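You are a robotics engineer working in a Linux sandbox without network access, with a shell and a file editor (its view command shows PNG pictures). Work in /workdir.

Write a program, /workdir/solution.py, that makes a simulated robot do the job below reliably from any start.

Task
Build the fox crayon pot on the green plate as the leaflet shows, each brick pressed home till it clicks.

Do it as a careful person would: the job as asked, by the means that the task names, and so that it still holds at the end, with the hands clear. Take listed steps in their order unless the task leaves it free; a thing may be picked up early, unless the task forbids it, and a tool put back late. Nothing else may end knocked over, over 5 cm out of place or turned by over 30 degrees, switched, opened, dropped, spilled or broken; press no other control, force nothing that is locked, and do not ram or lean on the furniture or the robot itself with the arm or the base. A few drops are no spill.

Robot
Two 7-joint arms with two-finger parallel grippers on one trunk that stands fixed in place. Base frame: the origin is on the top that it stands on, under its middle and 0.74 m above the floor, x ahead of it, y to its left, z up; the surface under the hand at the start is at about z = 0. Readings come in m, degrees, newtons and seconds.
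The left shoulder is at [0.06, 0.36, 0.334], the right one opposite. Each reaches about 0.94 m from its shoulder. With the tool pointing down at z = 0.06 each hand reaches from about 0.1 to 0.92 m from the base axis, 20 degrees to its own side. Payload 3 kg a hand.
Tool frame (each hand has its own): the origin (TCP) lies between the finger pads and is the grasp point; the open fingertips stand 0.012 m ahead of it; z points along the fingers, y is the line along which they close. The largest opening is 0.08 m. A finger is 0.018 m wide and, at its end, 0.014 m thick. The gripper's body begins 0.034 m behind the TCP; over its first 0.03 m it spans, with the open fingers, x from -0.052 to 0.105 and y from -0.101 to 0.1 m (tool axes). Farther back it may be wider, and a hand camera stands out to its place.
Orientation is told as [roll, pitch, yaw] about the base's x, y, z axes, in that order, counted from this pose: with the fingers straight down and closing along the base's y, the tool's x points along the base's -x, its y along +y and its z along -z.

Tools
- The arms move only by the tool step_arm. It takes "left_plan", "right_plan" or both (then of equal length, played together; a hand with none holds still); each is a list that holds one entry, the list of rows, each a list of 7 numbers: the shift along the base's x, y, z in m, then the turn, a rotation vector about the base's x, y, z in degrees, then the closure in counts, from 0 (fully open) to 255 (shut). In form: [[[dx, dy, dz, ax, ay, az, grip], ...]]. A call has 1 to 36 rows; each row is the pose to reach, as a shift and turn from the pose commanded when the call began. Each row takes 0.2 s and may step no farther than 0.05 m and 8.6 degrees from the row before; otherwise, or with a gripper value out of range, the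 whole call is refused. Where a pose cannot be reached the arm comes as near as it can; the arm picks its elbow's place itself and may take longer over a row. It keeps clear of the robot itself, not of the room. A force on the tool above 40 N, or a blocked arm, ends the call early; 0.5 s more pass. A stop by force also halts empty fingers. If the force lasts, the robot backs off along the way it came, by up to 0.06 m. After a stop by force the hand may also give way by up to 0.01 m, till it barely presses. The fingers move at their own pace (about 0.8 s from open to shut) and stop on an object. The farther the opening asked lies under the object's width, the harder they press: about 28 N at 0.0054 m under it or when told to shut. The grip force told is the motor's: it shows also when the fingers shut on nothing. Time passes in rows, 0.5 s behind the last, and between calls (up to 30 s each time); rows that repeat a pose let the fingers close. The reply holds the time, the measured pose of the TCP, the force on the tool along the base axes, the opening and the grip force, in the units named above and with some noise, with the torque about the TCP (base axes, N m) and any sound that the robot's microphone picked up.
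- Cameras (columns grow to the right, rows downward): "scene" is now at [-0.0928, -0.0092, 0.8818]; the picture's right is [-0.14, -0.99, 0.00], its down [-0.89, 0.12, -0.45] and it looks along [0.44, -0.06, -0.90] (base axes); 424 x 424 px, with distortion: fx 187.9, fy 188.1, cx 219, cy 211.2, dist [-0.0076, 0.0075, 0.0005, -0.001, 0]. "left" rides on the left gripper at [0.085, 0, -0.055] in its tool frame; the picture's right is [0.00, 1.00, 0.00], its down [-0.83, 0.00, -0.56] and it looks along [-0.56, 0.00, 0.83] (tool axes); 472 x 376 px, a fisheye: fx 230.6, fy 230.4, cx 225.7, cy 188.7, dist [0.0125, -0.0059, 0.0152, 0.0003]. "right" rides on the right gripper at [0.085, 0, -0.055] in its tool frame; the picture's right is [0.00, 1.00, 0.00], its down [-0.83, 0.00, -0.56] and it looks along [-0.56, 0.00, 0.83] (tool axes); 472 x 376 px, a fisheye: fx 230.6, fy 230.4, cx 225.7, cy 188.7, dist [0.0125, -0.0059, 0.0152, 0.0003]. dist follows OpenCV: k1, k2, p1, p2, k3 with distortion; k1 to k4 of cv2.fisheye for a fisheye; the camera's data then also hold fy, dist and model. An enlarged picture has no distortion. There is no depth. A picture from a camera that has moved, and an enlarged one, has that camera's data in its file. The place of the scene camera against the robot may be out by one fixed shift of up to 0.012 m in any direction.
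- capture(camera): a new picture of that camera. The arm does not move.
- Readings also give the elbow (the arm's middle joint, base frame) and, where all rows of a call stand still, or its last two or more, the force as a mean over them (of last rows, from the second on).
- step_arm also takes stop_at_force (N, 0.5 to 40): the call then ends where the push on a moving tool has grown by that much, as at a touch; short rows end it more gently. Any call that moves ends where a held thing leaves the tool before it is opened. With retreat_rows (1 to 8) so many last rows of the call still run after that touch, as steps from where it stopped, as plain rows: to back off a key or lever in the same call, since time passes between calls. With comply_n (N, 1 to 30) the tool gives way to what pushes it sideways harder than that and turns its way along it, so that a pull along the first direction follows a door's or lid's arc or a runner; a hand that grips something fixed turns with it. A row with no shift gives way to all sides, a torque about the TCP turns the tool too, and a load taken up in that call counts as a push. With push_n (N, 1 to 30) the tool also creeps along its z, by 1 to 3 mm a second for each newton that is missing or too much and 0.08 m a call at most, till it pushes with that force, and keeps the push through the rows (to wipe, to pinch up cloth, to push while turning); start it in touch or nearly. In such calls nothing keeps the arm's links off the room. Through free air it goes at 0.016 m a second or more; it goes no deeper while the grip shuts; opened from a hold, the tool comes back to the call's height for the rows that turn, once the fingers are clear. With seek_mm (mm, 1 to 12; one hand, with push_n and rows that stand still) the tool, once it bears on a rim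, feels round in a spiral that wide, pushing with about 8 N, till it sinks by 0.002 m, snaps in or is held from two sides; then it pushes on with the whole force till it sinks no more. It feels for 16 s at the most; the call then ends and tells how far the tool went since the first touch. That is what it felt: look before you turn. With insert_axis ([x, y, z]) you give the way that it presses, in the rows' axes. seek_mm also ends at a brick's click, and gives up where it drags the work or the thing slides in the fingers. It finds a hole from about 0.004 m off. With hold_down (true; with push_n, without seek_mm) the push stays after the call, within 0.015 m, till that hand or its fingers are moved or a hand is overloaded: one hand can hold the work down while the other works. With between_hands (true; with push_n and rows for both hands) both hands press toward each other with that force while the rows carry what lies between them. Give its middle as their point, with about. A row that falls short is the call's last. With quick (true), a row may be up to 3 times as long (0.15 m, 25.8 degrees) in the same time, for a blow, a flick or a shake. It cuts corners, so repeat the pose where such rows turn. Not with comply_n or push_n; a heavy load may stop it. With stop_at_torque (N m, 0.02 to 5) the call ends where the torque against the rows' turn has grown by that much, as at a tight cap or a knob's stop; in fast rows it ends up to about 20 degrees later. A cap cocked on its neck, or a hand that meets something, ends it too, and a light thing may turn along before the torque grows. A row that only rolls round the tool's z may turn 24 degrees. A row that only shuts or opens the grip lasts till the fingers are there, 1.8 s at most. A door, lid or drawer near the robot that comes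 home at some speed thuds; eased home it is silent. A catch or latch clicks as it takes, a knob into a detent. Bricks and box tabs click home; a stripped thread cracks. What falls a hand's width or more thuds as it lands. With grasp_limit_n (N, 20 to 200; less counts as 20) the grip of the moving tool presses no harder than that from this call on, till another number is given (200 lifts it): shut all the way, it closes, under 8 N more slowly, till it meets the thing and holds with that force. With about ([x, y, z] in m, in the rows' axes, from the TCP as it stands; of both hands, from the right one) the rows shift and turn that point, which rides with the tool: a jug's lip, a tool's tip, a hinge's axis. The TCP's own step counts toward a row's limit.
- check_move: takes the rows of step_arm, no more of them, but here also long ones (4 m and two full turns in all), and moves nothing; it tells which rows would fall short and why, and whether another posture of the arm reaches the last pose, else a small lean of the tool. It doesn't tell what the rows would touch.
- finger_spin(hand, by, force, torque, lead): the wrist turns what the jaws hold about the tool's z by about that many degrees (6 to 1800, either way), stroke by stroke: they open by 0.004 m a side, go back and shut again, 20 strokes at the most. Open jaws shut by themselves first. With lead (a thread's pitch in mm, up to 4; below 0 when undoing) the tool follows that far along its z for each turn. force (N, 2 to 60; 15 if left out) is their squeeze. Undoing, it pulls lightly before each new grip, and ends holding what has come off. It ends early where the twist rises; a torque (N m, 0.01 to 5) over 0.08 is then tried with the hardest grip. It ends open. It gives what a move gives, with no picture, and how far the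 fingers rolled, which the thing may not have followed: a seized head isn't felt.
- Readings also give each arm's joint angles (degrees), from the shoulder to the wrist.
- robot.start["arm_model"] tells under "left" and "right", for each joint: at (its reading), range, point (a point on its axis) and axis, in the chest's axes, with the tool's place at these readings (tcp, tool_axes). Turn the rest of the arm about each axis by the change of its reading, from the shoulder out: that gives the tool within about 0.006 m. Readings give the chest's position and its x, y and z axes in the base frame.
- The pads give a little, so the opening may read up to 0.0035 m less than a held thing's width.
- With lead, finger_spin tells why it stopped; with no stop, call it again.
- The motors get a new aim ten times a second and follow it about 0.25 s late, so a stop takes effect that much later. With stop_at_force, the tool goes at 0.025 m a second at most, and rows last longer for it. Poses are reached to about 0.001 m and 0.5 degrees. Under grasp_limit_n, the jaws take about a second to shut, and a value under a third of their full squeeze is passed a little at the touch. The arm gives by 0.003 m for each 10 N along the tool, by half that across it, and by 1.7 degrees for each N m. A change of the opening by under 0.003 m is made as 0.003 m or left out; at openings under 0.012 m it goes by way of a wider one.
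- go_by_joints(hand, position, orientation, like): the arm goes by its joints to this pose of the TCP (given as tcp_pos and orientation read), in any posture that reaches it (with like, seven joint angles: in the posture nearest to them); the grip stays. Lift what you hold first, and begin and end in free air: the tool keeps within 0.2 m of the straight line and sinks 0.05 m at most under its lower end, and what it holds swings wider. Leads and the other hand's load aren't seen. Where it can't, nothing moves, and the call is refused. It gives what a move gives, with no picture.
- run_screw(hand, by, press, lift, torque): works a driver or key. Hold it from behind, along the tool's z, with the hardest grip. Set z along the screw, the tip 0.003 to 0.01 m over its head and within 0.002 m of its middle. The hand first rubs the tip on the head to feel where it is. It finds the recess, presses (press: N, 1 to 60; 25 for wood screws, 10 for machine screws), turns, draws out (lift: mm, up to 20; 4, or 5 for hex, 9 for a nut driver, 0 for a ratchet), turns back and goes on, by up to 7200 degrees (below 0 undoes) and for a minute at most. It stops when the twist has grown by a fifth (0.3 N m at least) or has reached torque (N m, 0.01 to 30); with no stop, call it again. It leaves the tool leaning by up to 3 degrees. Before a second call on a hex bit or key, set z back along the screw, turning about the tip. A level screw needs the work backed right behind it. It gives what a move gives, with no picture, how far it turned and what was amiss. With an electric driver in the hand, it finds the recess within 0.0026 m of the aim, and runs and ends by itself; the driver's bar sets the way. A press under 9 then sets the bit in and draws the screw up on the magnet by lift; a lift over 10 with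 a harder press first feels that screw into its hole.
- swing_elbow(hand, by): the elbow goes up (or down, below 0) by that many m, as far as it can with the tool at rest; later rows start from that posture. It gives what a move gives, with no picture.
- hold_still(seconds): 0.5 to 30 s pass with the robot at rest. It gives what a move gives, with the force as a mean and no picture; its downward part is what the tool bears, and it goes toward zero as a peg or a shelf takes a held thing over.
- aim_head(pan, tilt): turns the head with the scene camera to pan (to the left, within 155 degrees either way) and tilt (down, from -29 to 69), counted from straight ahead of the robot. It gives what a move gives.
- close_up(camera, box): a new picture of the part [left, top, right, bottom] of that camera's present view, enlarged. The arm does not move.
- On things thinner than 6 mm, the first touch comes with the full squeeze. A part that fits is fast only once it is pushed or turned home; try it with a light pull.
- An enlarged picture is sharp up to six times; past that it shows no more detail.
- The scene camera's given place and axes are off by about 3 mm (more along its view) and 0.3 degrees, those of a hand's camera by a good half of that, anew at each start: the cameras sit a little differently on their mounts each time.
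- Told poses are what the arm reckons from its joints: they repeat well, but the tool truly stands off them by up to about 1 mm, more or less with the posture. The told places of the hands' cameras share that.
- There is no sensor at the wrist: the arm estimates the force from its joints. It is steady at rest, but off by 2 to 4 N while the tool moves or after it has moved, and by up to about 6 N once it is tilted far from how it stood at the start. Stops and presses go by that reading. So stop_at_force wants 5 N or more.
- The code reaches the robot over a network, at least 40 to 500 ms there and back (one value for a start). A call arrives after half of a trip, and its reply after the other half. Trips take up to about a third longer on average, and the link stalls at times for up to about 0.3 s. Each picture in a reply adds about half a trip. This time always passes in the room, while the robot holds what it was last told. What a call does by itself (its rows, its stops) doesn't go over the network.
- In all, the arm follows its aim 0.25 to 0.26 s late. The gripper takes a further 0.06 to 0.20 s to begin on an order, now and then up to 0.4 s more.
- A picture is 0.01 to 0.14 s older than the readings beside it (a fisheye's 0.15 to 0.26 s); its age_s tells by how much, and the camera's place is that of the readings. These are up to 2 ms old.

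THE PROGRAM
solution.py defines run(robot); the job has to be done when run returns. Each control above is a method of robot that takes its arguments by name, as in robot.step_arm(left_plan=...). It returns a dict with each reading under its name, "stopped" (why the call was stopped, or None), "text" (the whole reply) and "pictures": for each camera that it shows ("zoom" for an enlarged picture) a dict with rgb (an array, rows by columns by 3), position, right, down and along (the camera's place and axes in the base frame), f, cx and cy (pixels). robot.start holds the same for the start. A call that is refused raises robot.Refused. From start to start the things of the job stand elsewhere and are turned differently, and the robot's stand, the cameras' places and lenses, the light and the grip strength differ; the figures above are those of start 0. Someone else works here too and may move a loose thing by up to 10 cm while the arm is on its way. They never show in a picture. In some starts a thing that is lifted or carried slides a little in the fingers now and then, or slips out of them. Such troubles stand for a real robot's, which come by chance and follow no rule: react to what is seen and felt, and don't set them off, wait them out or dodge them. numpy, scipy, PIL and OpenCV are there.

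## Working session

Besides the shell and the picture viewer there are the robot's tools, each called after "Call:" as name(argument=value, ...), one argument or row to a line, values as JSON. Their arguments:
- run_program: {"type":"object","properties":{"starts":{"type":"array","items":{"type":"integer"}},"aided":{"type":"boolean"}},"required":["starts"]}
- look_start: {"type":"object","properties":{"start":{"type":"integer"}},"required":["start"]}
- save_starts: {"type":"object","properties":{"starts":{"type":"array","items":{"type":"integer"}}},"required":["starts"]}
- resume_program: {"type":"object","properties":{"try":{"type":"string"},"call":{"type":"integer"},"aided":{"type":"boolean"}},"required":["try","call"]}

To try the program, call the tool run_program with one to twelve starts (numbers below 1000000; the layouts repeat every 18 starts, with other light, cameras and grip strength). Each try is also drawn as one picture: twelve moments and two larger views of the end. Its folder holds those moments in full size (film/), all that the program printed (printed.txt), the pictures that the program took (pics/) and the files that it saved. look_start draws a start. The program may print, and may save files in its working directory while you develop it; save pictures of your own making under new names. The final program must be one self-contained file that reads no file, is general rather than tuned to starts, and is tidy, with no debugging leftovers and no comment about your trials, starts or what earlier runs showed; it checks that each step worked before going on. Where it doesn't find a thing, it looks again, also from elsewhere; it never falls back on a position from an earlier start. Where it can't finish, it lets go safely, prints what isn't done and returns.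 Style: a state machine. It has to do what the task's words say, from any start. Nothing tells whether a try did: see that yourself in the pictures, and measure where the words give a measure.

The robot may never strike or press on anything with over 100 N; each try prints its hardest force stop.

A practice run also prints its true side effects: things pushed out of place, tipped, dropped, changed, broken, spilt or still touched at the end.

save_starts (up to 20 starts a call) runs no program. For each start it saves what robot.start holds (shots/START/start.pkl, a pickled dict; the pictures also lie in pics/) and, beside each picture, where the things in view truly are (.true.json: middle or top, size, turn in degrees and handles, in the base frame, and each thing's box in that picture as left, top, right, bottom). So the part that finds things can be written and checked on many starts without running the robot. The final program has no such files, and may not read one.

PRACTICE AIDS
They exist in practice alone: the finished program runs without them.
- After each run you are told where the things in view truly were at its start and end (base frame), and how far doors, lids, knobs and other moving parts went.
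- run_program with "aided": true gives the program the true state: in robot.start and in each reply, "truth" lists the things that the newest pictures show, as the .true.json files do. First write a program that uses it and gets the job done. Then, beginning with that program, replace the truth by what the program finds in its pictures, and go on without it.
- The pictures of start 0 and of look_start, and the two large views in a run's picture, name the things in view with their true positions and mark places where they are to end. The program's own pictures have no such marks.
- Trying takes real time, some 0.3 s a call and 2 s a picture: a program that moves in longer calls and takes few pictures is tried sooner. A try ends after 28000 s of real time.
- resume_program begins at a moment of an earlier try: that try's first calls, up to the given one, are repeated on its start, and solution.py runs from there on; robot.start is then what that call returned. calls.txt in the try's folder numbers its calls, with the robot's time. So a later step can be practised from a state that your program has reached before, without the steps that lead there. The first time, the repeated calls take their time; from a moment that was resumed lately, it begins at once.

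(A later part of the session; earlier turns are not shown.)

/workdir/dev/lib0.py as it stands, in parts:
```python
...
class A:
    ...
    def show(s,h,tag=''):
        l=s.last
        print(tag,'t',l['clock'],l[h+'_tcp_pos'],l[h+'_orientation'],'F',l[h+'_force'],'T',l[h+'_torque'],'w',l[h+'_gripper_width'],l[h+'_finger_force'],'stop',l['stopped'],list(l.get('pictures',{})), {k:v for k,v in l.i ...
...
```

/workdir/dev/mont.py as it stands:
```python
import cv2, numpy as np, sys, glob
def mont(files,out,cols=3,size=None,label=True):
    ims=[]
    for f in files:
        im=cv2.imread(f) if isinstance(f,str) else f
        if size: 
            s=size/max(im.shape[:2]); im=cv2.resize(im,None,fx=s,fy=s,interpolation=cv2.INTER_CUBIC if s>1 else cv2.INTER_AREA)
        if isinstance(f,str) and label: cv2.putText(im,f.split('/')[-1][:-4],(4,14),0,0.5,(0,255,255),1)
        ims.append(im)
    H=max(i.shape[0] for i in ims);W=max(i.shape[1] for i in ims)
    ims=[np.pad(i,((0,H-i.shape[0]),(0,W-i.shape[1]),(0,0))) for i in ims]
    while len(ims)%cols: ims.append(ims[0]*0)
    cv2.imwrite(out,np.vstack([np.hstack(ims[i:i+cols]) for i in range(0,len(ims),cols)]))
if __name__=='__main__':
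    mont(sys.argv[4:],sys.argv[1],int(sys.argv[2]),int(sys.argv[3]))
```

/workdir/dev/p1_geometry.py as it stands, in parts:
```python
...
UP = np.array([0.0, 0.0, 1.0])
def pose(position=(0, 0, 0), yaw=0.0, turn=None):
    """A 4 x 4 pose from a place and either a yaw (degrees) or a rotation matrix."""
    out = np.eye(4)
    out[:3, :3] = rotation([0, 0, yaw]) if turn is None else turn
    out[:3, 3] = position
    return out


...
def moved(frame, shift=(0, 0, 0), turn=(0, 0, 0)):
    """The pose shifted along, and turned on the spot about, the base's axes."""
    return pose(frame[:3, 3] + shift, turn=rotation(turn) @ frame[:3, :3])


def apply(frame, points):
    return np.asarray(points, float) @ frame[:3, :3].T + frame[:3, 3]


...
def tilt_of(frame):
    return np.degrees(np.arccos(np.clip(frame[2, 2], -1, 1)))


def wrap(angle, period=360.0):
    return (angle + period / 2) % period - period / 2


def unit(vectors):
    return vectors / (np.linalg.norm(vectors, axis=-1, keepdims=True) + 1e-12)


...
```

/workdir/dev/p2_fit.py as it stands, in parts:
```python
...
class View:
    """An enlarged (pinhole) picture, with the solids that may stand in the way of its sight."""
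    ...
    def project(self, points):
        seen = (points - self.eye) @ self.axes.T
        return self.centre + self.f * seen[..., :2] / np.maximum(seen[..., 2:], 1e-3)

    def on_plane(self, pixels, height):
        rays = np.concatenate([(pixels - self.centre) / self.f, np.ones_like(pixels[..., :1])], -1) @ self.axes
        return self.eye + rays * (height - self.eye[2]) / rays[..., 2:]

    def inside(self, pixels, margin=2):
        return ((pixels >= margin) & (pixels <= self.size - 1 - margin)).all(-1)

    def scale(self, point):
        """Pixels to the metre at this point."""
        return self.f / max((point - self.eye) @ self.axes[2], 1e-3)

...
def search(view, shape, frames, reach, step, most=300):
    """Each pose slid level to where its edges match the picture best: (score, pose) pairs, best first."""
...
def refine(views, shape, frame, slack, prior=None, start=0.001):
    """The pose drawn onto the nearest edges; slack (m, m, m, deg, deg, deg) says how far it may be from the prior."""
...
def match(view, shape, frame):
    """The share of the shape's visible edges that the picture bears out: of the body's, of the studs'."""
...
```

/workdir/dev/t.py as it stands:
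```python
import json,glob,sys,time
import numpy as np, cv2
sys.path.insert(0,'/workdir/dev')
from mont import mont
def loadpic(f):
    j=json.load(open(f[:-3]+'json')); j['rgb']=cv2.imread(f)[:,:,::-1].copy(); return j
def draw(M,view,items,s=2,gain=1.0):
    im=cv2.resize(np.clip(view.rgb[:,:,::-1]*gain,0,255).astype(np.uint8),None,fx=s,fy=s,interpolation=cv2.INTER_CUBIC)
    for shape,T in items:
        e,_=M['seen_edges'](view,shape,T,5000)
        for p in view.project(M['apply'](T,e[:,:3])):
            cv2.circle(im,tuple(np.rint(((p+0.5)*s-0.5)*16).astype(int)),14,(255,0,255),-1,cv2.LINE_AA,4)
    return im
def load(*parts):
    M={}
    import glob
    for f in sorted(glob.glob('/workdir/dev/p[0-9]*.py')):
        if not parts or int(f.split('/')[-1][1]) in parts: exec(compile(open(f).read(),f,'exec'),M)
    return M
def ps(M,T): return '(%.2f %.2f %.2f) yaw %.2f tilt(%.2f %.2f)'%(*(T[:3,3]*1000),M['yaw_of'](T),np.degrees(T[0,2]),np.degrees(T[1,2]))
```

```bash
cd /workdir/dev; sed -i 's/^STUD_R = .*/STUD_R = 0.00463/; s/^BORE_R = .*/BORE_R = 0.00287/; s/^PLAY = .*/PLAY = 0.00015/' p1_geometry.py
cat > e3.py <<'E'
from t import *
from scipy.optimize import least_squares
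M=load(1,2); globals().update(M)
for s,bl,br,tl in [(1,(176,301),(381,226),(106,155)),(7,(1447-1272,999-636),(1587-1272,820-636),(1296-1272,798-636))]:
    v=View(loadpic(f'/workdir/shots/{s}/pics/000_scene.png'))
    a,b=v.on_plane(np.array([bl,br])/1.5,0.0)
    e=unit(a-b); n=np.cross(e,UP)
    r=least_squares(lambda x: v.project(a+x[0]*n+x[1]*UP)-np.array(tl)/1.5,[.1,.2])
    print(s,a,b,np.linalg.norm(a-b),n,r.x,r.fun, np.hypot(*r.x),np.degrees(np.arctan2(*r.x)))
# ortho views of the leaflet foot
ims=[]
for s in range(8):
    acc=np.zeros((330,700,3),np.uint8)
    for f in sorted(glob.glob(f'/workdir/runs/005_start{s}/pics/*_left.png'))[3:]+sorted(glob.glob(f'/workdir/runs/005_start{s}/pics/*_right.png'))[3:]:
        p=loadpic(f); X,Y=np.meshgrid(np.arange(330)*.002+0.0,np.arange(700)*.002-0.65,indexing='ij')
        P=np.stack([X,Y,0*X],-1)-p['position']; c=P@np.array([p['right'],p['down'],p['along']]).T
        r=np.hypot(c[...,0],c[...,1]); th=np.arctan2(r,c[...,2]); k=p['dist']; td=th*(1+k[0]*th**2+k[1]*th**4+k[2]*th**6+k[3]*th**8)
        u=p['cx']+p['f']*td*c[...,0]/r; w=p['cy']+p['fy']*td*c[...,1]/r
        o=cv2.remap(p['rgb'][:,:,::-1].copy(),u.astype('f4'),w.astype('f4'),cv2.INTER_LINEAR)
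        m=(Y>0) if 'left' in f else (Y<=0); acc[m]=o[m]
    for x in (0.1,0.5,0.55): acc[int(x/.002),::4]=(0,0,255)
    ims.append(acc)
mont(ims,'/workdir/pics/m.png',3)
E
python3 e3.py
```

```text
1 [0.52256732 0.22186989 0.        ] [ 0.51855248 -0.20364539  0.        ] 0.42553421875744774 [ 0.99995549 -0.00943483  0.        ] [0.1540503  0.26164739] [4.26325641e-14 0.00000000e+00] 0.3036294609816507 30.48832671015231
7 [0.54804886 0.22691764 0.        ] [ 0.55657309 -0.20496263  0.        ] 0.43196439058335057 [ 0.99980527  0.01973363 -0.        ] [0.15107664 0.2733882 ] [0.00000000e+00 4.26325641e-14] 0.3123543810544355 28.925412996909994
```

View /workdir/pics/m.png

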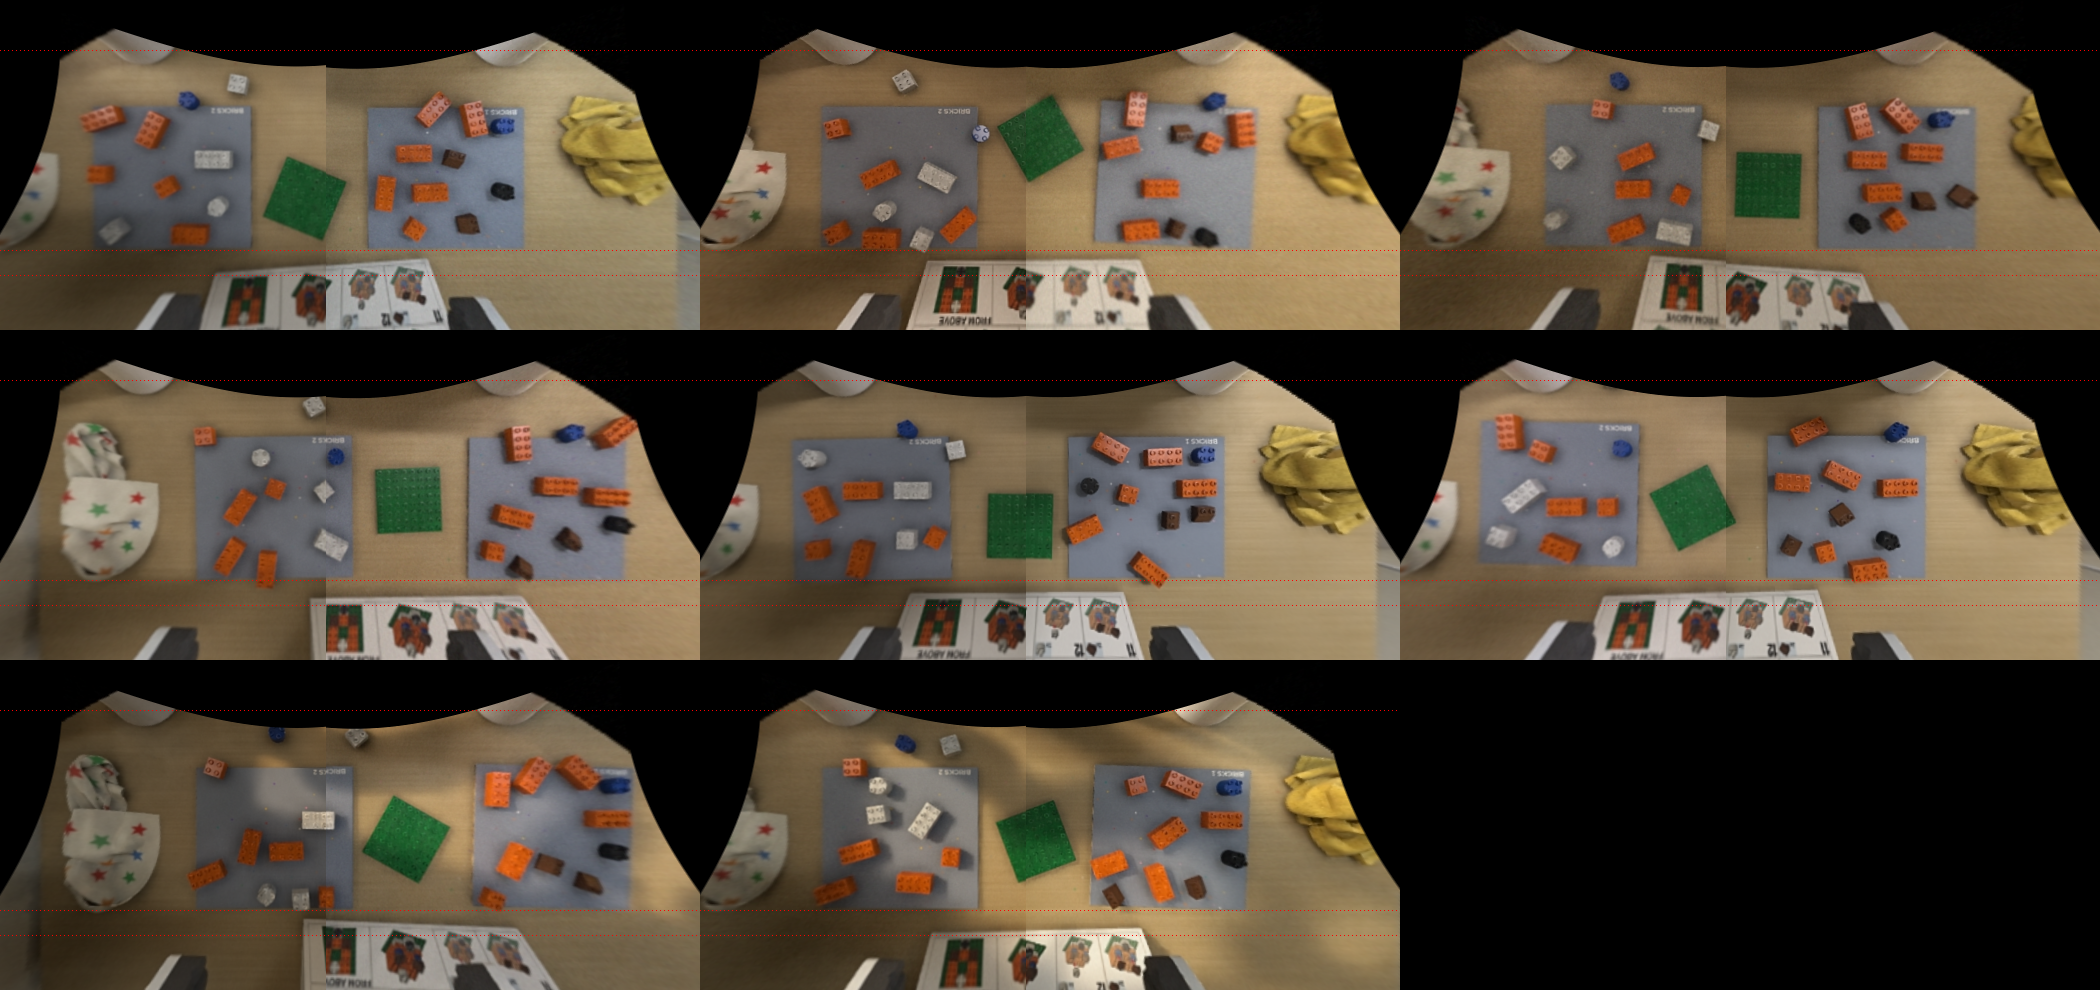

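```bash
cd /workdir/dev; cat > p3_find.py <<'E'

# ---------------------------------------------------------------- finding things

LEVEL = np.array([0.004, 0.004, 0.003, 1.5, 1.5, 6.0])
LOOSE = np.array([0.006, 0.006, 0.004, 10.0, 10.0, 10.0])


class Brick:
    def __init__(self, kind, colour, frame, score):
        self.kind, self.colour, self.frame, self.score = kind, colour, frame, score

    @property
    def shape(self):
        return SHAPES[self.kind]

    @property
    def middle(self):
        return apply(self.frame, BRICK_H / 2 * UP)


def from_above(view, height, grain, reach=0.2):
    """The picture laid flat on a level plane: the image, each pixel's place and whether the picture covers it."""
    corners = view.on_plane(np.array([[0, 0], [1, 0], [0, 1], [1, 1], [0.5, 0.5]]) * (view.size - 1.0), height)
    low = np.maximum(corners.min(0), corners[4] - reach)
    high = np.minimum(corners.max(0), corners[4] + reach)
    x, y = np.meshgrid(np.arange(low[0], high[0], grain), np.arange(low[1], high[1], grain))
    places = np.stack([x, y, np.full_like(x, height)], -1)
    pixels = view.project(places).astype(np.float32)
    image = cv2.remap(view.rgb, pixels[..., 0], pixels[..., 1], cv2.INTER_LINEAR, borderMode=cv2.BORDER_REPLICATE)
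    return image, places, view.inside(pixels)


def find_studs(view, height):
    """Places and strengths of the rings that studs at about this height show."""
    grain = 0.0005
    image, places, covered = from_above(view, height, grain)
    tone = cv2.GaussianBlur(np.log(image.astype(np.float32) + 25), (0, 0), 0.8)
    gx = cv2.Scharr(tone, cv2.CV_32F, 1, 0, scale=1 / 32)
    gy = cv2.Scharr(tone, cv2.CV_32F, 0, 1, scale=1 / 32)
    xx, xy, yy = (gx * gx).sum(2), (gx * gy).sum(2), (gy * gy).sum(2)
    total = xx + yy + 4 * np.percentile((xx + yy)[covered], 35) + 0.02 ** 2
    u, v = np.meshgrid(*[np.arange(-12, 13) * grain] * 2)
    radius, angle = np.hypot(u, v), np.arctan2(v, u)
    ring = sum(np.exp(-0.5 * ((radius - r) / 0.0005) ** 2) / r for r in (BORE_R, STUD_R))
    ring /= ring.sum()
    strength = (cv2.filter2D((xx - yy) / total, -1, ring * np.cos(2 * angle))
                + cv2.filter2D(2 * xy / total, -1, ring * np.sin(2 * angle))) * covered
    peaks = (strength >= cv2.dilate(strength, np.ones((15, 15), np.uint8))) & (strength > 0.14)
    return places[peaks], strength[peaks]


def brick_guesses(studs):
    """(kind, pose) for each way that pairs of studs and their neighbours could belong to one brick."""
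    gaps = np.linalg.norm(studs[:, None] - studs, axis=2)
    guesses = {}
    for i, j in np.argwhere(np.abs(gaps - PITCH) < 0.002):
        step = studs[j] - studs[i]
        yaw = np.degrees(np.arctan2(step[1], step[0]))
        between = (studs[i] + studs[j]) / 2 - (BRICK_H + STUD_H) * UP
        for kind, turn, offset, least in (("long", 0, (0, 0.5), 5), ("long", 0, (1, 0.5), 5), ("square", 0, (0, 0.5), 3),
                                          ("round", 0, (0, 0.5), 2), ("slope", 90, (0, 0.5), 2)):
            frame = pose(apply(pose(between, yaw), np.r_[offset, 0] * PITCH), yaw + turn)
            misses = np.linalg.norm(apply(frame, SHAPES[kind].studs)[:, None, :2] - studs[:, :2], axis=2)
            borne = np.flatnonzero(misses.min(0) < 0.003)
            if len(borne) >= least:
                side = i < j if len(borne) == 2 else None
                guesses.setdefault((kind, tuple(borne), side), frame)
    return [(key[0], frame) for key, frame in guesses.items()]


def body_pixels(view, shape, frame):
    """Masks of the picture: the shape's own pixels, and a band round it."""
    mask = np.zeros(view.rgb.shape[:2], np.uint8)
    corners = view.project(apply(frame, shape.body_edges[:, :3]))
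    cv2.fillConvexPoly(mask, cv2.convexHull(np.rint(np.clip(corners, -5000, 5000)).astype(np.int32)), 1)
    millimetre = view.scale(frame[:3, 3]) / 1000
    inner = cv2.distanceTransform(mask, cv2.DIST_L2, 3) > millimetre
    outer = cv2.distanceTransform(1 - mask, cv2.DIST_L2, 3)
    return inner, (outer > 3 * millimetre) & (outer < 14 * millimetre)


def hue_and_fullness(rgb):
    hsv = cv2.cvtColor(np.asarray(rgb, np.float32).reshape(-1, 1, 3) / 255, cv2.COLOR_RGB2HSV)
    return hsv.reshape(np.shape(rgb)).transpose(-1, *range(np.ndim(rgb) - 1))


def colour_shares(view, shape, frame):
    """The shares of the shape's pixels that are warm, blue and dark."""
    inner, band = body_pixels(view, shape, frame)
    if inner.sum() < 30 or band.sum() < 30:
        return np.zeros(3)
    hue, fullness, value = hue_and_fullness(cv2.blur(view.rgb, (3, 3))[inner])
    around = np.median(view.rgb[band].max(1)) / 255
    return np.array([((np.abs(wrap(hue - 12)) < 18) & (fullness > 0.5)).mean(),
                     ((np.abs(hue - 225) < 25) & (fullness > 0.5)).mean(), (value < 0.6 * around).mean()])


def colour_of(kind, shares):
    warm, blue, dark = shares
    if kind == "slope":
        return "brown"
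    if kind == "round":
        return "blue" if blue > 0.08 else "black" if dark > 0.25 else "white"
    return "orange" if warm > 0.15 else "white"


def fit_brick(view, kind, frame):
    """The brick that this guess settles on, upright or leaning."""
    shape = SHAPES[kind]
    guesses = [moved(frame, turn=(0, 0, turn)) for turn in (-4, 0, 4)]
    fits = []
    for _, start in search(view, shape, guesses, 0.002, 0.001, 150)[:1]:
        level = refine([view], shape, start, LEVEL)
        for fit in (level, refine([view], shape, start, LOOSE, start=0.0022)):
            fits.append((np.mean(match(view, shape, fit)) - 0.002 * tilt_of(fit), fit))
    score, frame = max(fits, key=lambda pair: pair[0], default=(0.0, frame))
    return Brick(kind, colour_of(kind, colour_shares(view, shape, frame)), frame, score)


def overlap(first, second):
    """Whether two bricks would fill the same room."""
    for one, other in ((first, second), (second, first)):
        core = apply(one.frame, one.shape.studs * [1, 1, 0.5])
        if (np.abs(apply(np.linalg.inv(other.frame), core)[:, :2]) < other.shape.half).all(1).any():
            return True
    return False


def best_apart(bricks):
    kept = []
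    for brick in sorted(bricks, key=lambda each: -each.score - 0.1 * (each.kind == "long")):
        if not any(overlap(brick, other) for other in kept):
            kept.append(brick)
    return kept


def find_bricks(view, wanted=lambda place: True):
    """The upright bricks that lie whole in the picture."""
    studs, _ = find_studs(view, MAT_H / 2 + BRICK_H + STUD_H)
    studs = studs[[wanted(stud) for stud in studs]] if len(studs) else studs
    bricks = []
    for kind, frame in brick_guesses(studs):
        if view.inside(view.project(apply(frame, SHAPES[kind].body_edges[:, :3])), -2).mean() > 0.9:
            bricks.append(fit_brick(view, kind, frame))
    return best_apart([brick for brick in bricks if brick.score > 0.3])

E
cat > e4.py <<'E'
from t import *
M=load(1,2,3); globals().update(M)
ims=[]
for s in map(int,sys.argv[1:]):
  tr=json.load(open(f'/workdir/shots/{s}/pics/000_scene.true.json'))['things']
  pl=np.array(tr[0]['centre']); PT=np.linalg.inv(pose(pl,tr[0]['yaw']))
  allb=[];t=time.time()
  for f in sorted(glob.glob(f'/workdir/runs/005_start{s}/pics/*zoom.png')):
    v=View(loadpic(f))
    bs=find_bricks(v,lambda p: np.abs(apply(PT,p)[:2]).max()>0.07 and p[0]<0.51)
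    for b in bs: b.sh=colour_shares(v,b.shape,b.frame); b.m=match(v,b.shape,b.frame); b.f=f[-12:]
    allb+=bs
    im=draw(M,v,[(b.shape,b.frame) for b in bs],1)
    for b in bs: cv2.putText(im,'%s %s %.2f'%(b.colour[:3],b.kind[:2],b.score),tuple(np.int32(v.project(b.middle))-[40,30]),0,.5,(0,255,255),1)
    ims.append(im)
  bs=best_apart(allb)
  print('start',s,len(bs),'%.1fs'%(time.time()-t))
  for b in sorted(bs,key=lambda b:(b.kind,b.colour)):
    d=min((np.linalg.norm(np.array(x['centre'])-b.middle) for x in tr))
    if b.score<0.62 or b.kind in('round',) or tilt_of(b.frame)>3: print('  ',b.kind,b.colour,'%.2f'%b.score,np.round(b.m,2),ps(M,b.frame),np.round(b.sh,2),'d %.1f'%(d*1000),b.f)
  from collections import Counter; print(dict(Counter(b.colour+b.kind for b in bs)))
mont(ims[:12],'/workdir/pics/m.png',4)
E
python3 e4.py 1 5 6
```

```text
start 1 54 44.2s
   long orange 0.84 [0.82 0.87] (295.78 184.18 2.46) yaw 103.04 tilt(-2.93 2.87) [1. 0. 0.] d 6.0 012_zoom.png
   round black 0.72 [0.71 0.74] (471.27 351.03 -1.04) yaw 18.92 tilt(-1.32 0.18) [0. 0. 1.] d 10.4 013_zoom.png
   round black 0.36 [0.39 0.34] (268.33 -388.64 1.83) yaw -112.20 tilt(2.11 2.96) [0.16 0.   0.35] d 27.1 023_zoom.png
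   round blue 0.70 [0.74 0.73] (208.70 365.40 -3.61) yaw 74.40 tilt(-14.25 -3.77) [0.   0.84 0.21] d 76.7 008_zoom.png
   round white 0.88 [0.89 0.88] (416.04 -269.95 4.91) yaw 48.70 tilt(-0.58 0.07) [0. 0. 0.] d 55.6 028_zoom.png
   round white 0.82 [0.81 0.83] (266.93 -88.40 -6.06) yaw 77.95 tilt(1.10 2.67) [0.   0.05 0.  ] d 118.5 032_zoom.png
   round white 0.41 [0.48 0.36] (243.43 536.07 1.23) yaw 91.27 tilt(2.22 -2.11) [0.   0.   0.12] d 121.3 008_zoom.png
   round white 0.34 [0.49 0.19] (237.29 -392.34 4.98) yaw -0.54 tilt(1.62 -1.99) [0.   0.   0.05] d 38.0 023_zoom.png
   round white 0.32 [0.27 0.38] (525.79 172.41 -10.77) yaw -91.29 tilt(-1.57 1.67) [0.   0.   0.05] d 89.2 013_zoom.png
   round white 0.32 [0.37 0.29] (261.21 186.38 5.70) yaw -96.46 tilt(4.21 -0.94) [0.04 0.   0.11] d 33.2 012_zoom.png
   slope brown 0.79 [0.73 0.89] (285.98 353.09 10.61) yaw -113.67 tilt(0.93 6.68) [1. 0. 0.] d 2.3 008_zoom.png
   slope brown 0.42 [0.34 0.5 ] (219.42 409.60 8.12) yaw 177.36 tilt(0.59 -1.08) [0.18 0.   0.  ] d 43.0 008_zoom.png
   slope brown 0.40 [0.45 0.4 ] (306.02 543.10 2.75) yaw 138.63 tilt(10.48 2.01) [0.   0.   0.26] d 135.5 008_zoom.png
   slope brown 0.40 [0.44 0.38] (512.21 -143.24 4.88) yaw -1.56 tilt(3.47 1.57) [0. 0. 0.] d 69.4 033_zoom.png
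   slope brown 0.40 [0.57 0.23] (466.55 -392.90 5.34) yaw 90.09 tilt(1.11 -1.63) [0.08 0.   0.52] d 32.0 024_zoom.png
   slope brown 0.38 [0.44 0.34] (472.55 261.48 -11.09) yaw 62.42 tilt(-1.14 -1.17) [0.28 0.   0.12] d 48.8 013_zoom.png
   slope brown 0.38 [0.43 0.34] (511.10 -111.19 7.57) yaw 0.03 tilt(3.13 -0.63) [0. 0. 0.] d 71.1 028_zoom.png
   slope brown 0.37 [0.31 0.44] (284.43 133.89 1.10) yaw -120.35 tilt(2.16 -0.37) [0.01 0.   0.1 ] d 52.7 017_zoom.png
   slope brown 0.37 [0.51 0.29] (474.74 -327.04 10.79) yaw 0.04 tilt(16.33 -1.01) [0.16 0.   0.47] d 39.0 024_zoom.png
   slope brown 0.37 [0.4  0.35] (472.87 273.90 -6.32) yaw -50.73 tilt(-4.54 0.85) [0.19 0.   0.25] d 58.3 013_zoom.png
   slope brown 0.36 [0.22 0.51] (233.32 -143.13 3.63) yaw -0.32 tilt(-1.40 1.40) [0. 0. 0.] d 113.0 032_zoom.png
   slope brown 0.36 [0.47 0.31] (494.16 -172.83 29.36) yaw 6.49 tilt(10.56 -6.52) [0. 0. 0.] d 40.4 028_zoom.png
   slope brown 0.36 [0.33 0.4 ] (460.95 -223.27 9.03) yaw -144.88 tilt(-1.87 0.33) [0.   0.   0.22] d 26.8 028_zoom.png
   slope brown 0.35 [0.38 0.38] (516.05 -82.23 -3.80) yaw -6.08 tilt(11.94 4.03) [0.   0.   0.04] d 90.2 033_zoom.png
   slope brown 0.35 [0.29 0.42] (462.79 317.66 2.38) yaw -141.80 tilt(0.04 2.23) [0.18 0.   0.14] d 31.0 013_zoom.png
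   slope brown 0.34 [0.32 0.37] (518.56 -32.96 -1.07) yaw 0.15 tilt(2.18 -0.52) [0.   0.   0.01] d 123.5 018_zoom.png
   slope brown 0.34 [0.35 0.38] (509.66 50.32 -1.62) yaw 29.78 tilt(12.93 -3.12) [0.   0.   0.18] d 181.3 033_zoom.png
   slope brown 0.34 [0.35 0.39] (511.30 14.93 -4.14) yaw -35.84 tilt(13.02 9.66) [0.   0.   0.16] d 163.1 033_zoom.png
   slope brown 0.33 [0.32 0.36] (497.39 172.21 5.79) yaw -178.12 tilt(-0.04 0.41) [0.   0.   0.02] d 66.0 013_zoom.png
   slope brown 0.33 [0.38 0.29] (236.72 446.64 2.50) yaw 7.06 tilt(-0.11 -2.10) [0.   0.   0.01] d 39.9 008_zoom.png
   slope brown 0.32 [0.3  0.36] (445.38 -334.84 4.04) yaw 116.77 tilt(-0.95 -0.06) [0.22 0.   0.  ] d 31.2 028_zoom.png
   slope brown 0.32 [0.3  0.34] (443.46 -287.91 4.66) yaw -163.44 tilt(0.62 0.29) [0.34 0.   0.07] d 29.7 028_zoom.png
   slope brown 0.32 [0.37 0.32] (515.73 -166.58 -8.96) yaw 27.89 tilt(12.36 -2.14) [0.   0.   0.01] d 58.6 028_zoom.png
   slope brown 0.32 [0.32 0.35] (516.72 103.98 5.77) yaw 1.19 tilt(-8.86 -3.09) [0. 0. 0.] d 133.0 018_zoom.png
   slope brown 0.32 [0.28 0.36] (434.73 -376.80 4.17) yaw -147.86 tilt(0.38 1.08) [0.26 0.   0.01] d 29.4 024_zoom.png
   slope brown 0.32 [0.34 0.3 ] (497.91 146.86 3.63) yaw 176.73 tilt(1.43 -0.27) [0.   0.   0.05] d 87.0 013_zoom.png
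   slope brown 0.31 [0.29 0.34] (510.37 0.14 3.84) yaw 42.11 tilt(-1.78 -0.93) [0.   0.   0.07] d 146.3 033_zoom.png
   slope brown 0.31 [0.36 0.26] (289.03 533.08 2.49) yaw 25.79 tilt(-0.17 0.25) [0.   0.   0.09] d 120.3 008_zoom.png
   slope brown 0.31 [0.25 0.36] (432.42 -162.65 2.95) yaw -133.71 tilt(0.09 0.07) [0.23 0.   0.07] d 34.7 028_zoom.png
   slope brown 0.31 [0.23 0.39] (413.19 -141.98 2.22) yaw -141.08 tilt(-0.03 2.91) [0.24 0.   0.04] d 32.5 028_zoom.png
{'orangelong': 8, 'whitelong': 1, 'whitesquare': 2, 'orangesquare': 2, 'whiteround': 6, 'brownslope': 32, 'blackround': 2, 'blueround': 1}
start 5 30 45.3s
   long orange 0.86 [0.88 0.89] (209.40 160.55 8.39) yaw 114.73 tilt(-11.39 -0.36) [1.   0.   0.01] d 3.0 012_zoom.png
   round black 0.85 [0.83 0.86] (415.48 309.35 4.80) yaw 20.28 tilt(-0.40 0.21) [0. 0. 1.] d 4.5 009_zoom.png
   round blue 0.80 [0.82 0.85] (211.50 327.03 4.87) yaw 59.50 tilt(-16.94 -3.31) [0.   0.93 0.12] d 107.5 008_zoom.png
   round blue 0.76 [0.73 0.8 ] (238.81 -197.13 4.87) yaw 84.15 tilt(1.40 -0.53) [0.   0.93 0.05] d 118.6 027_zoom.png
   round white 0.84 [0.85 0.84] (424.95 -213.62 9.08) yaw 36.14 tilt(-1.34 -0.10) [0. 0. 0.] d 70.2 028_zoom.png
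   round white 0.46 [0.57 0.36] (357.53 539.40 0.60) yaw -149.74 tilt(-0.51 1.94) [0.   0.   0.12] d 213.9 008_zoom.png
   round white 0.44 [0.49 0.41] (333.83 528.48 -1.81) yaw 123.31 tilt(-2.72 0.34) [0.   0.   0.17] d 199.6 008_zoom.png
   round white 0.41 [0.51 0.34] (238.21 483.17 0.13) yaw 44.38 tilt(2.62 -6.95) [0.   0.   0.14] d 170.8 008_zoom.png
   round white 0.39 [0.42 0.37] (309.47 493.72 5.98) yaw -71.05 tilt(-0.78 -0.14) [0.   0.   0.25] d 163.8 008_zoom.png
   round white 0.38 [0.47 0.32] (276.59 487.87 -0.27) yaw -66.54 tilt(-0.61 -4.22) [0. 0. 0.] d 162.3 008_zoom.png
   round white 0.33 [0.37 0.29] (236.84 535.05 -3.69) yaw -9.37 tilt(-1.96 0.34) [0.   0.   0.09] d 220.3 008_zoom.png
   slope brown 0.57 [0.56 0.64] (494.35 298.39 -21.03) yaw 6.68 tilt(12.23 -4.82) [1. 0. 0.] d 44.6 013_zoom.png
   slope brown 0.37 [0.23 0.53] (206.60 -202.86 1.85) yaw 23.01 tilt(-1.44 -1.52) [0.   0.01 0.  ] d 101.2 027_zoom.png
   slope brown 0.35 [0.19 0.54] (212.09 357.34 -1.09) yaw -164.21 tilt(4.76 0.61) [0.   0.02 0.  ] d 107.1 008_zoom.png
   slope brown 0.34 [0.39 0.35] (519.77 70.77 -7.69) yaw -1.38 tilt(9.66 5.90) [0.   0.   0.06] d 148.0 033_zoom.png
   slope brown 0.34 [0.39 0.34] (512.54 128.56 1.69) yaw -2.26 tilt(11.09 4.58) [0. 0. 0.] d 99.7 018_zoom.png
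{'orangelong': 8, 'whitelong': 1, 'orangesquare': 3, 'brownslope': 7, 'blackround': 1, 'whiteround': 7, 'whitesquare': 1, 'blueround': 2}
start 6 45 68.2s
   round black 0.44 [0.39 0.49] (346.64 239.38 1.11) yaw 142.68 tilt(-0.73 1.34) [0.   0.   0.41] d 81.6 013_zoom.png
   round white 0.86 [0.87 0.84] (461.09 -114.23 3.40) yaw 52.52 tilt(-0.88 0.36) [0. 0. 0.] d 67.1 033_zoom.png
   round white 0.39 [0.33 0.48] (372.16 223.62 -5.63) yaw 141.84 tilt(6.58 2.49) [0.   0.   0.05] d 66.8 014_zoom.png
   round white 0.34 [0.38 0.31] (228.91 -424.50 24.63) yaw 4.76 tilt(0.78 -0.85) [0.13 0.   0.03] d 214.5 023_zoom.png
   round white 0.33 [0.4  0.25] (285.16 356.57 1.58) yaw 177.26 tilt(-0.59 0.24) [0.23 0.   0.15] d 37.3 013_zoom.png
   round white 0.33 [0.45 0.27] (402.11 -447.69 21.84) yaw -154.29 tilt(-9.68 12.73) [0.13 0.   0.05] d 220.0 024_zoom.png
   slope brown 0.65 [0.45 0.87] (167.70 72.08 1.40) yaw 39.47 tilt(2.55 1.77) [0.01 0.   0.21] d 15.9 017_zoom.png
   slope brown 0.52 [0.6  0.45] (315.97 547.84 3.70) yaw 179.63 tilt(1.43 -1.13) [0.99 0.   0.  ] d 10.7 008_zoom.png
   slope brown 0.49 [0.16 0.83] (164.45 -100.62 -0.50) yaw -21.52 tilt(0.84 -1.39) [0.   0.31 0.29] d 123.2 032_zoom.png
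   slope brown 0.45 [0.44 0.48] (243.96 536.85 4.73) yaw -131.20 tilt(2.77 -4.52) [0.   0.17 0.15] d 56.4 008_zoom.png
   slope brown 0.41 [0.38 0.49] (343.33 -466.36 -18.77) yaw 44.34 tilt(-6.68 11.36) [0.36 0.06 0.12] d 252.0 023_zoom.png
   slope brown 0.39 [0.21 0.56] (230.88 23.11 -2.98) yaw 15.26 tilt(1.16 1.50) [0. 0. 0.] d 83.3 017_zoom.png
   slope brown 0.38 [0.41 0.36] (507.27 0.54 9.66) yaw -2.12 tilt(2.98 -0.55) [0. 0. 0.] d 41.9 033_zoom.png
   slope brown 0.36 [0.47 0.31] (429.14 -470.50 6.71) yaw -61.09 tilt(-11.09 9.94) [0.07 0.   0.5 ] d 241.9 024_zoom.png
   slope brown 0.36 [0.49 0.22] (325.54 39.74 0.61) yaw -90.72 tilt(0.30 0.47) [0.   0.   0.04] d 53.8 017_zoom.png
   slope brown 0.35 [0.31 0.4 ] (451.88 -459.21 -2.11) yaw -54.92 tilt(-1.66 -1.16) [0.   0.05 0.37] d 234.5 024_zoom.png
   slope brown 0.34 [0.36 0.34] (294.04 -475.99 5.77) yaw -160.59 tilt(0.22 5.25) [0.   0.   0.11] d 274.6 023_zoom.png
   slope brown 0.34 [0.34 0.39] (352.62 71.03 14.53) yaw 101.72 tilt(9.13 10.13) [0.   0.   0.11] d 88.4 032_zoom.png
   slope brown 0.33 [0.28 0.39] (437.94 327.46 17.22) yaw -178.20 tilt(1.47 -1.62) [0.32 0.   0.01] d 32.8 009_zoom.png
   slope brown 0.33 [0.36 0.36] (518.56 62.07 -7.67) yaw -7.06 tilt(14.39 5.76) [0.   0.   0.02] d 83.0 033_zoom.png
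   slope brown 0.33 [0.26 0.41] (396.39 -227.23 12.40) yaw -157.16 tilt(-2.29 0.67) [0.44 0.   0.  ] d 26.3 029_zoom.png
   slope brown 0.33 [0.32 0.37] (490.66 -434.77 -10.43) yaw -23.65 tilt(-9.49 2.07) [0.   0.   0.08] d 218.8 024_zoom.png
   slope brown 0.32 [0.25 0.46] (459.84 -426.33 -5.02) yaw 125.73 tilt(13.03 -8.55) [0.   0.03 0.11] d 205.2 024_zoom.png
   slope brown 0.32 [0.24 0.41] (442.49 -15.28 8.59) yaw -135.59 tilt(1.54 0.35) [0.16 0.   0.12] d 29.5 018_zoom.png
   slope brown 0.32 [0.37 0.29] (257.58 356.89 7.99) yaw 88.40 tilt(4.58 -0.28) [0.44 0.   0.58] d 28.0 013_zoom.png
   slope brown 0.32 [0.39 0.26] (320.78 -482.25 -9.31) yaw -130.52 tilt(4.25 -3.69) [0.   0.09 0.26] d 275.5 023_zoom.png
   slope brown 0.31 [0.31 0.31] (516.01 -30.94 -0.89) yaw 2.21 tilt(0.62 -1.39) [0.   0.   0.02] d 49.0 033_zoom.png
   slope brown 0.30 [0.41 0.2 ] (418.45 389.75 -0.31) yaw -116.54 tilt(-2.19 -0.69) [0.   0.   0.07] d 35.1 009_zoom.png
   slope brown 0.30 [0.45 0.17] (392.79 402.27 6.80) yaw 153.33 tilt(-0.44 -2.36) [0.04 0.   0.04] d 39.1 009_zoom.png
   slope brown 0.30 [0.26 0.34] (464.27 -464.08 5.44) yaw 142.46 tilt(-0.17 -0.53) [0.02 0.04 0.11] d 240.9 024_zoom.png
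{'orangelong': 7, 'whitelong': 1, 'whitesquare': 1, 'orangesquare': 4, 'brownslope': 26, 'whiteround': 5, 'blackround': 1}
```

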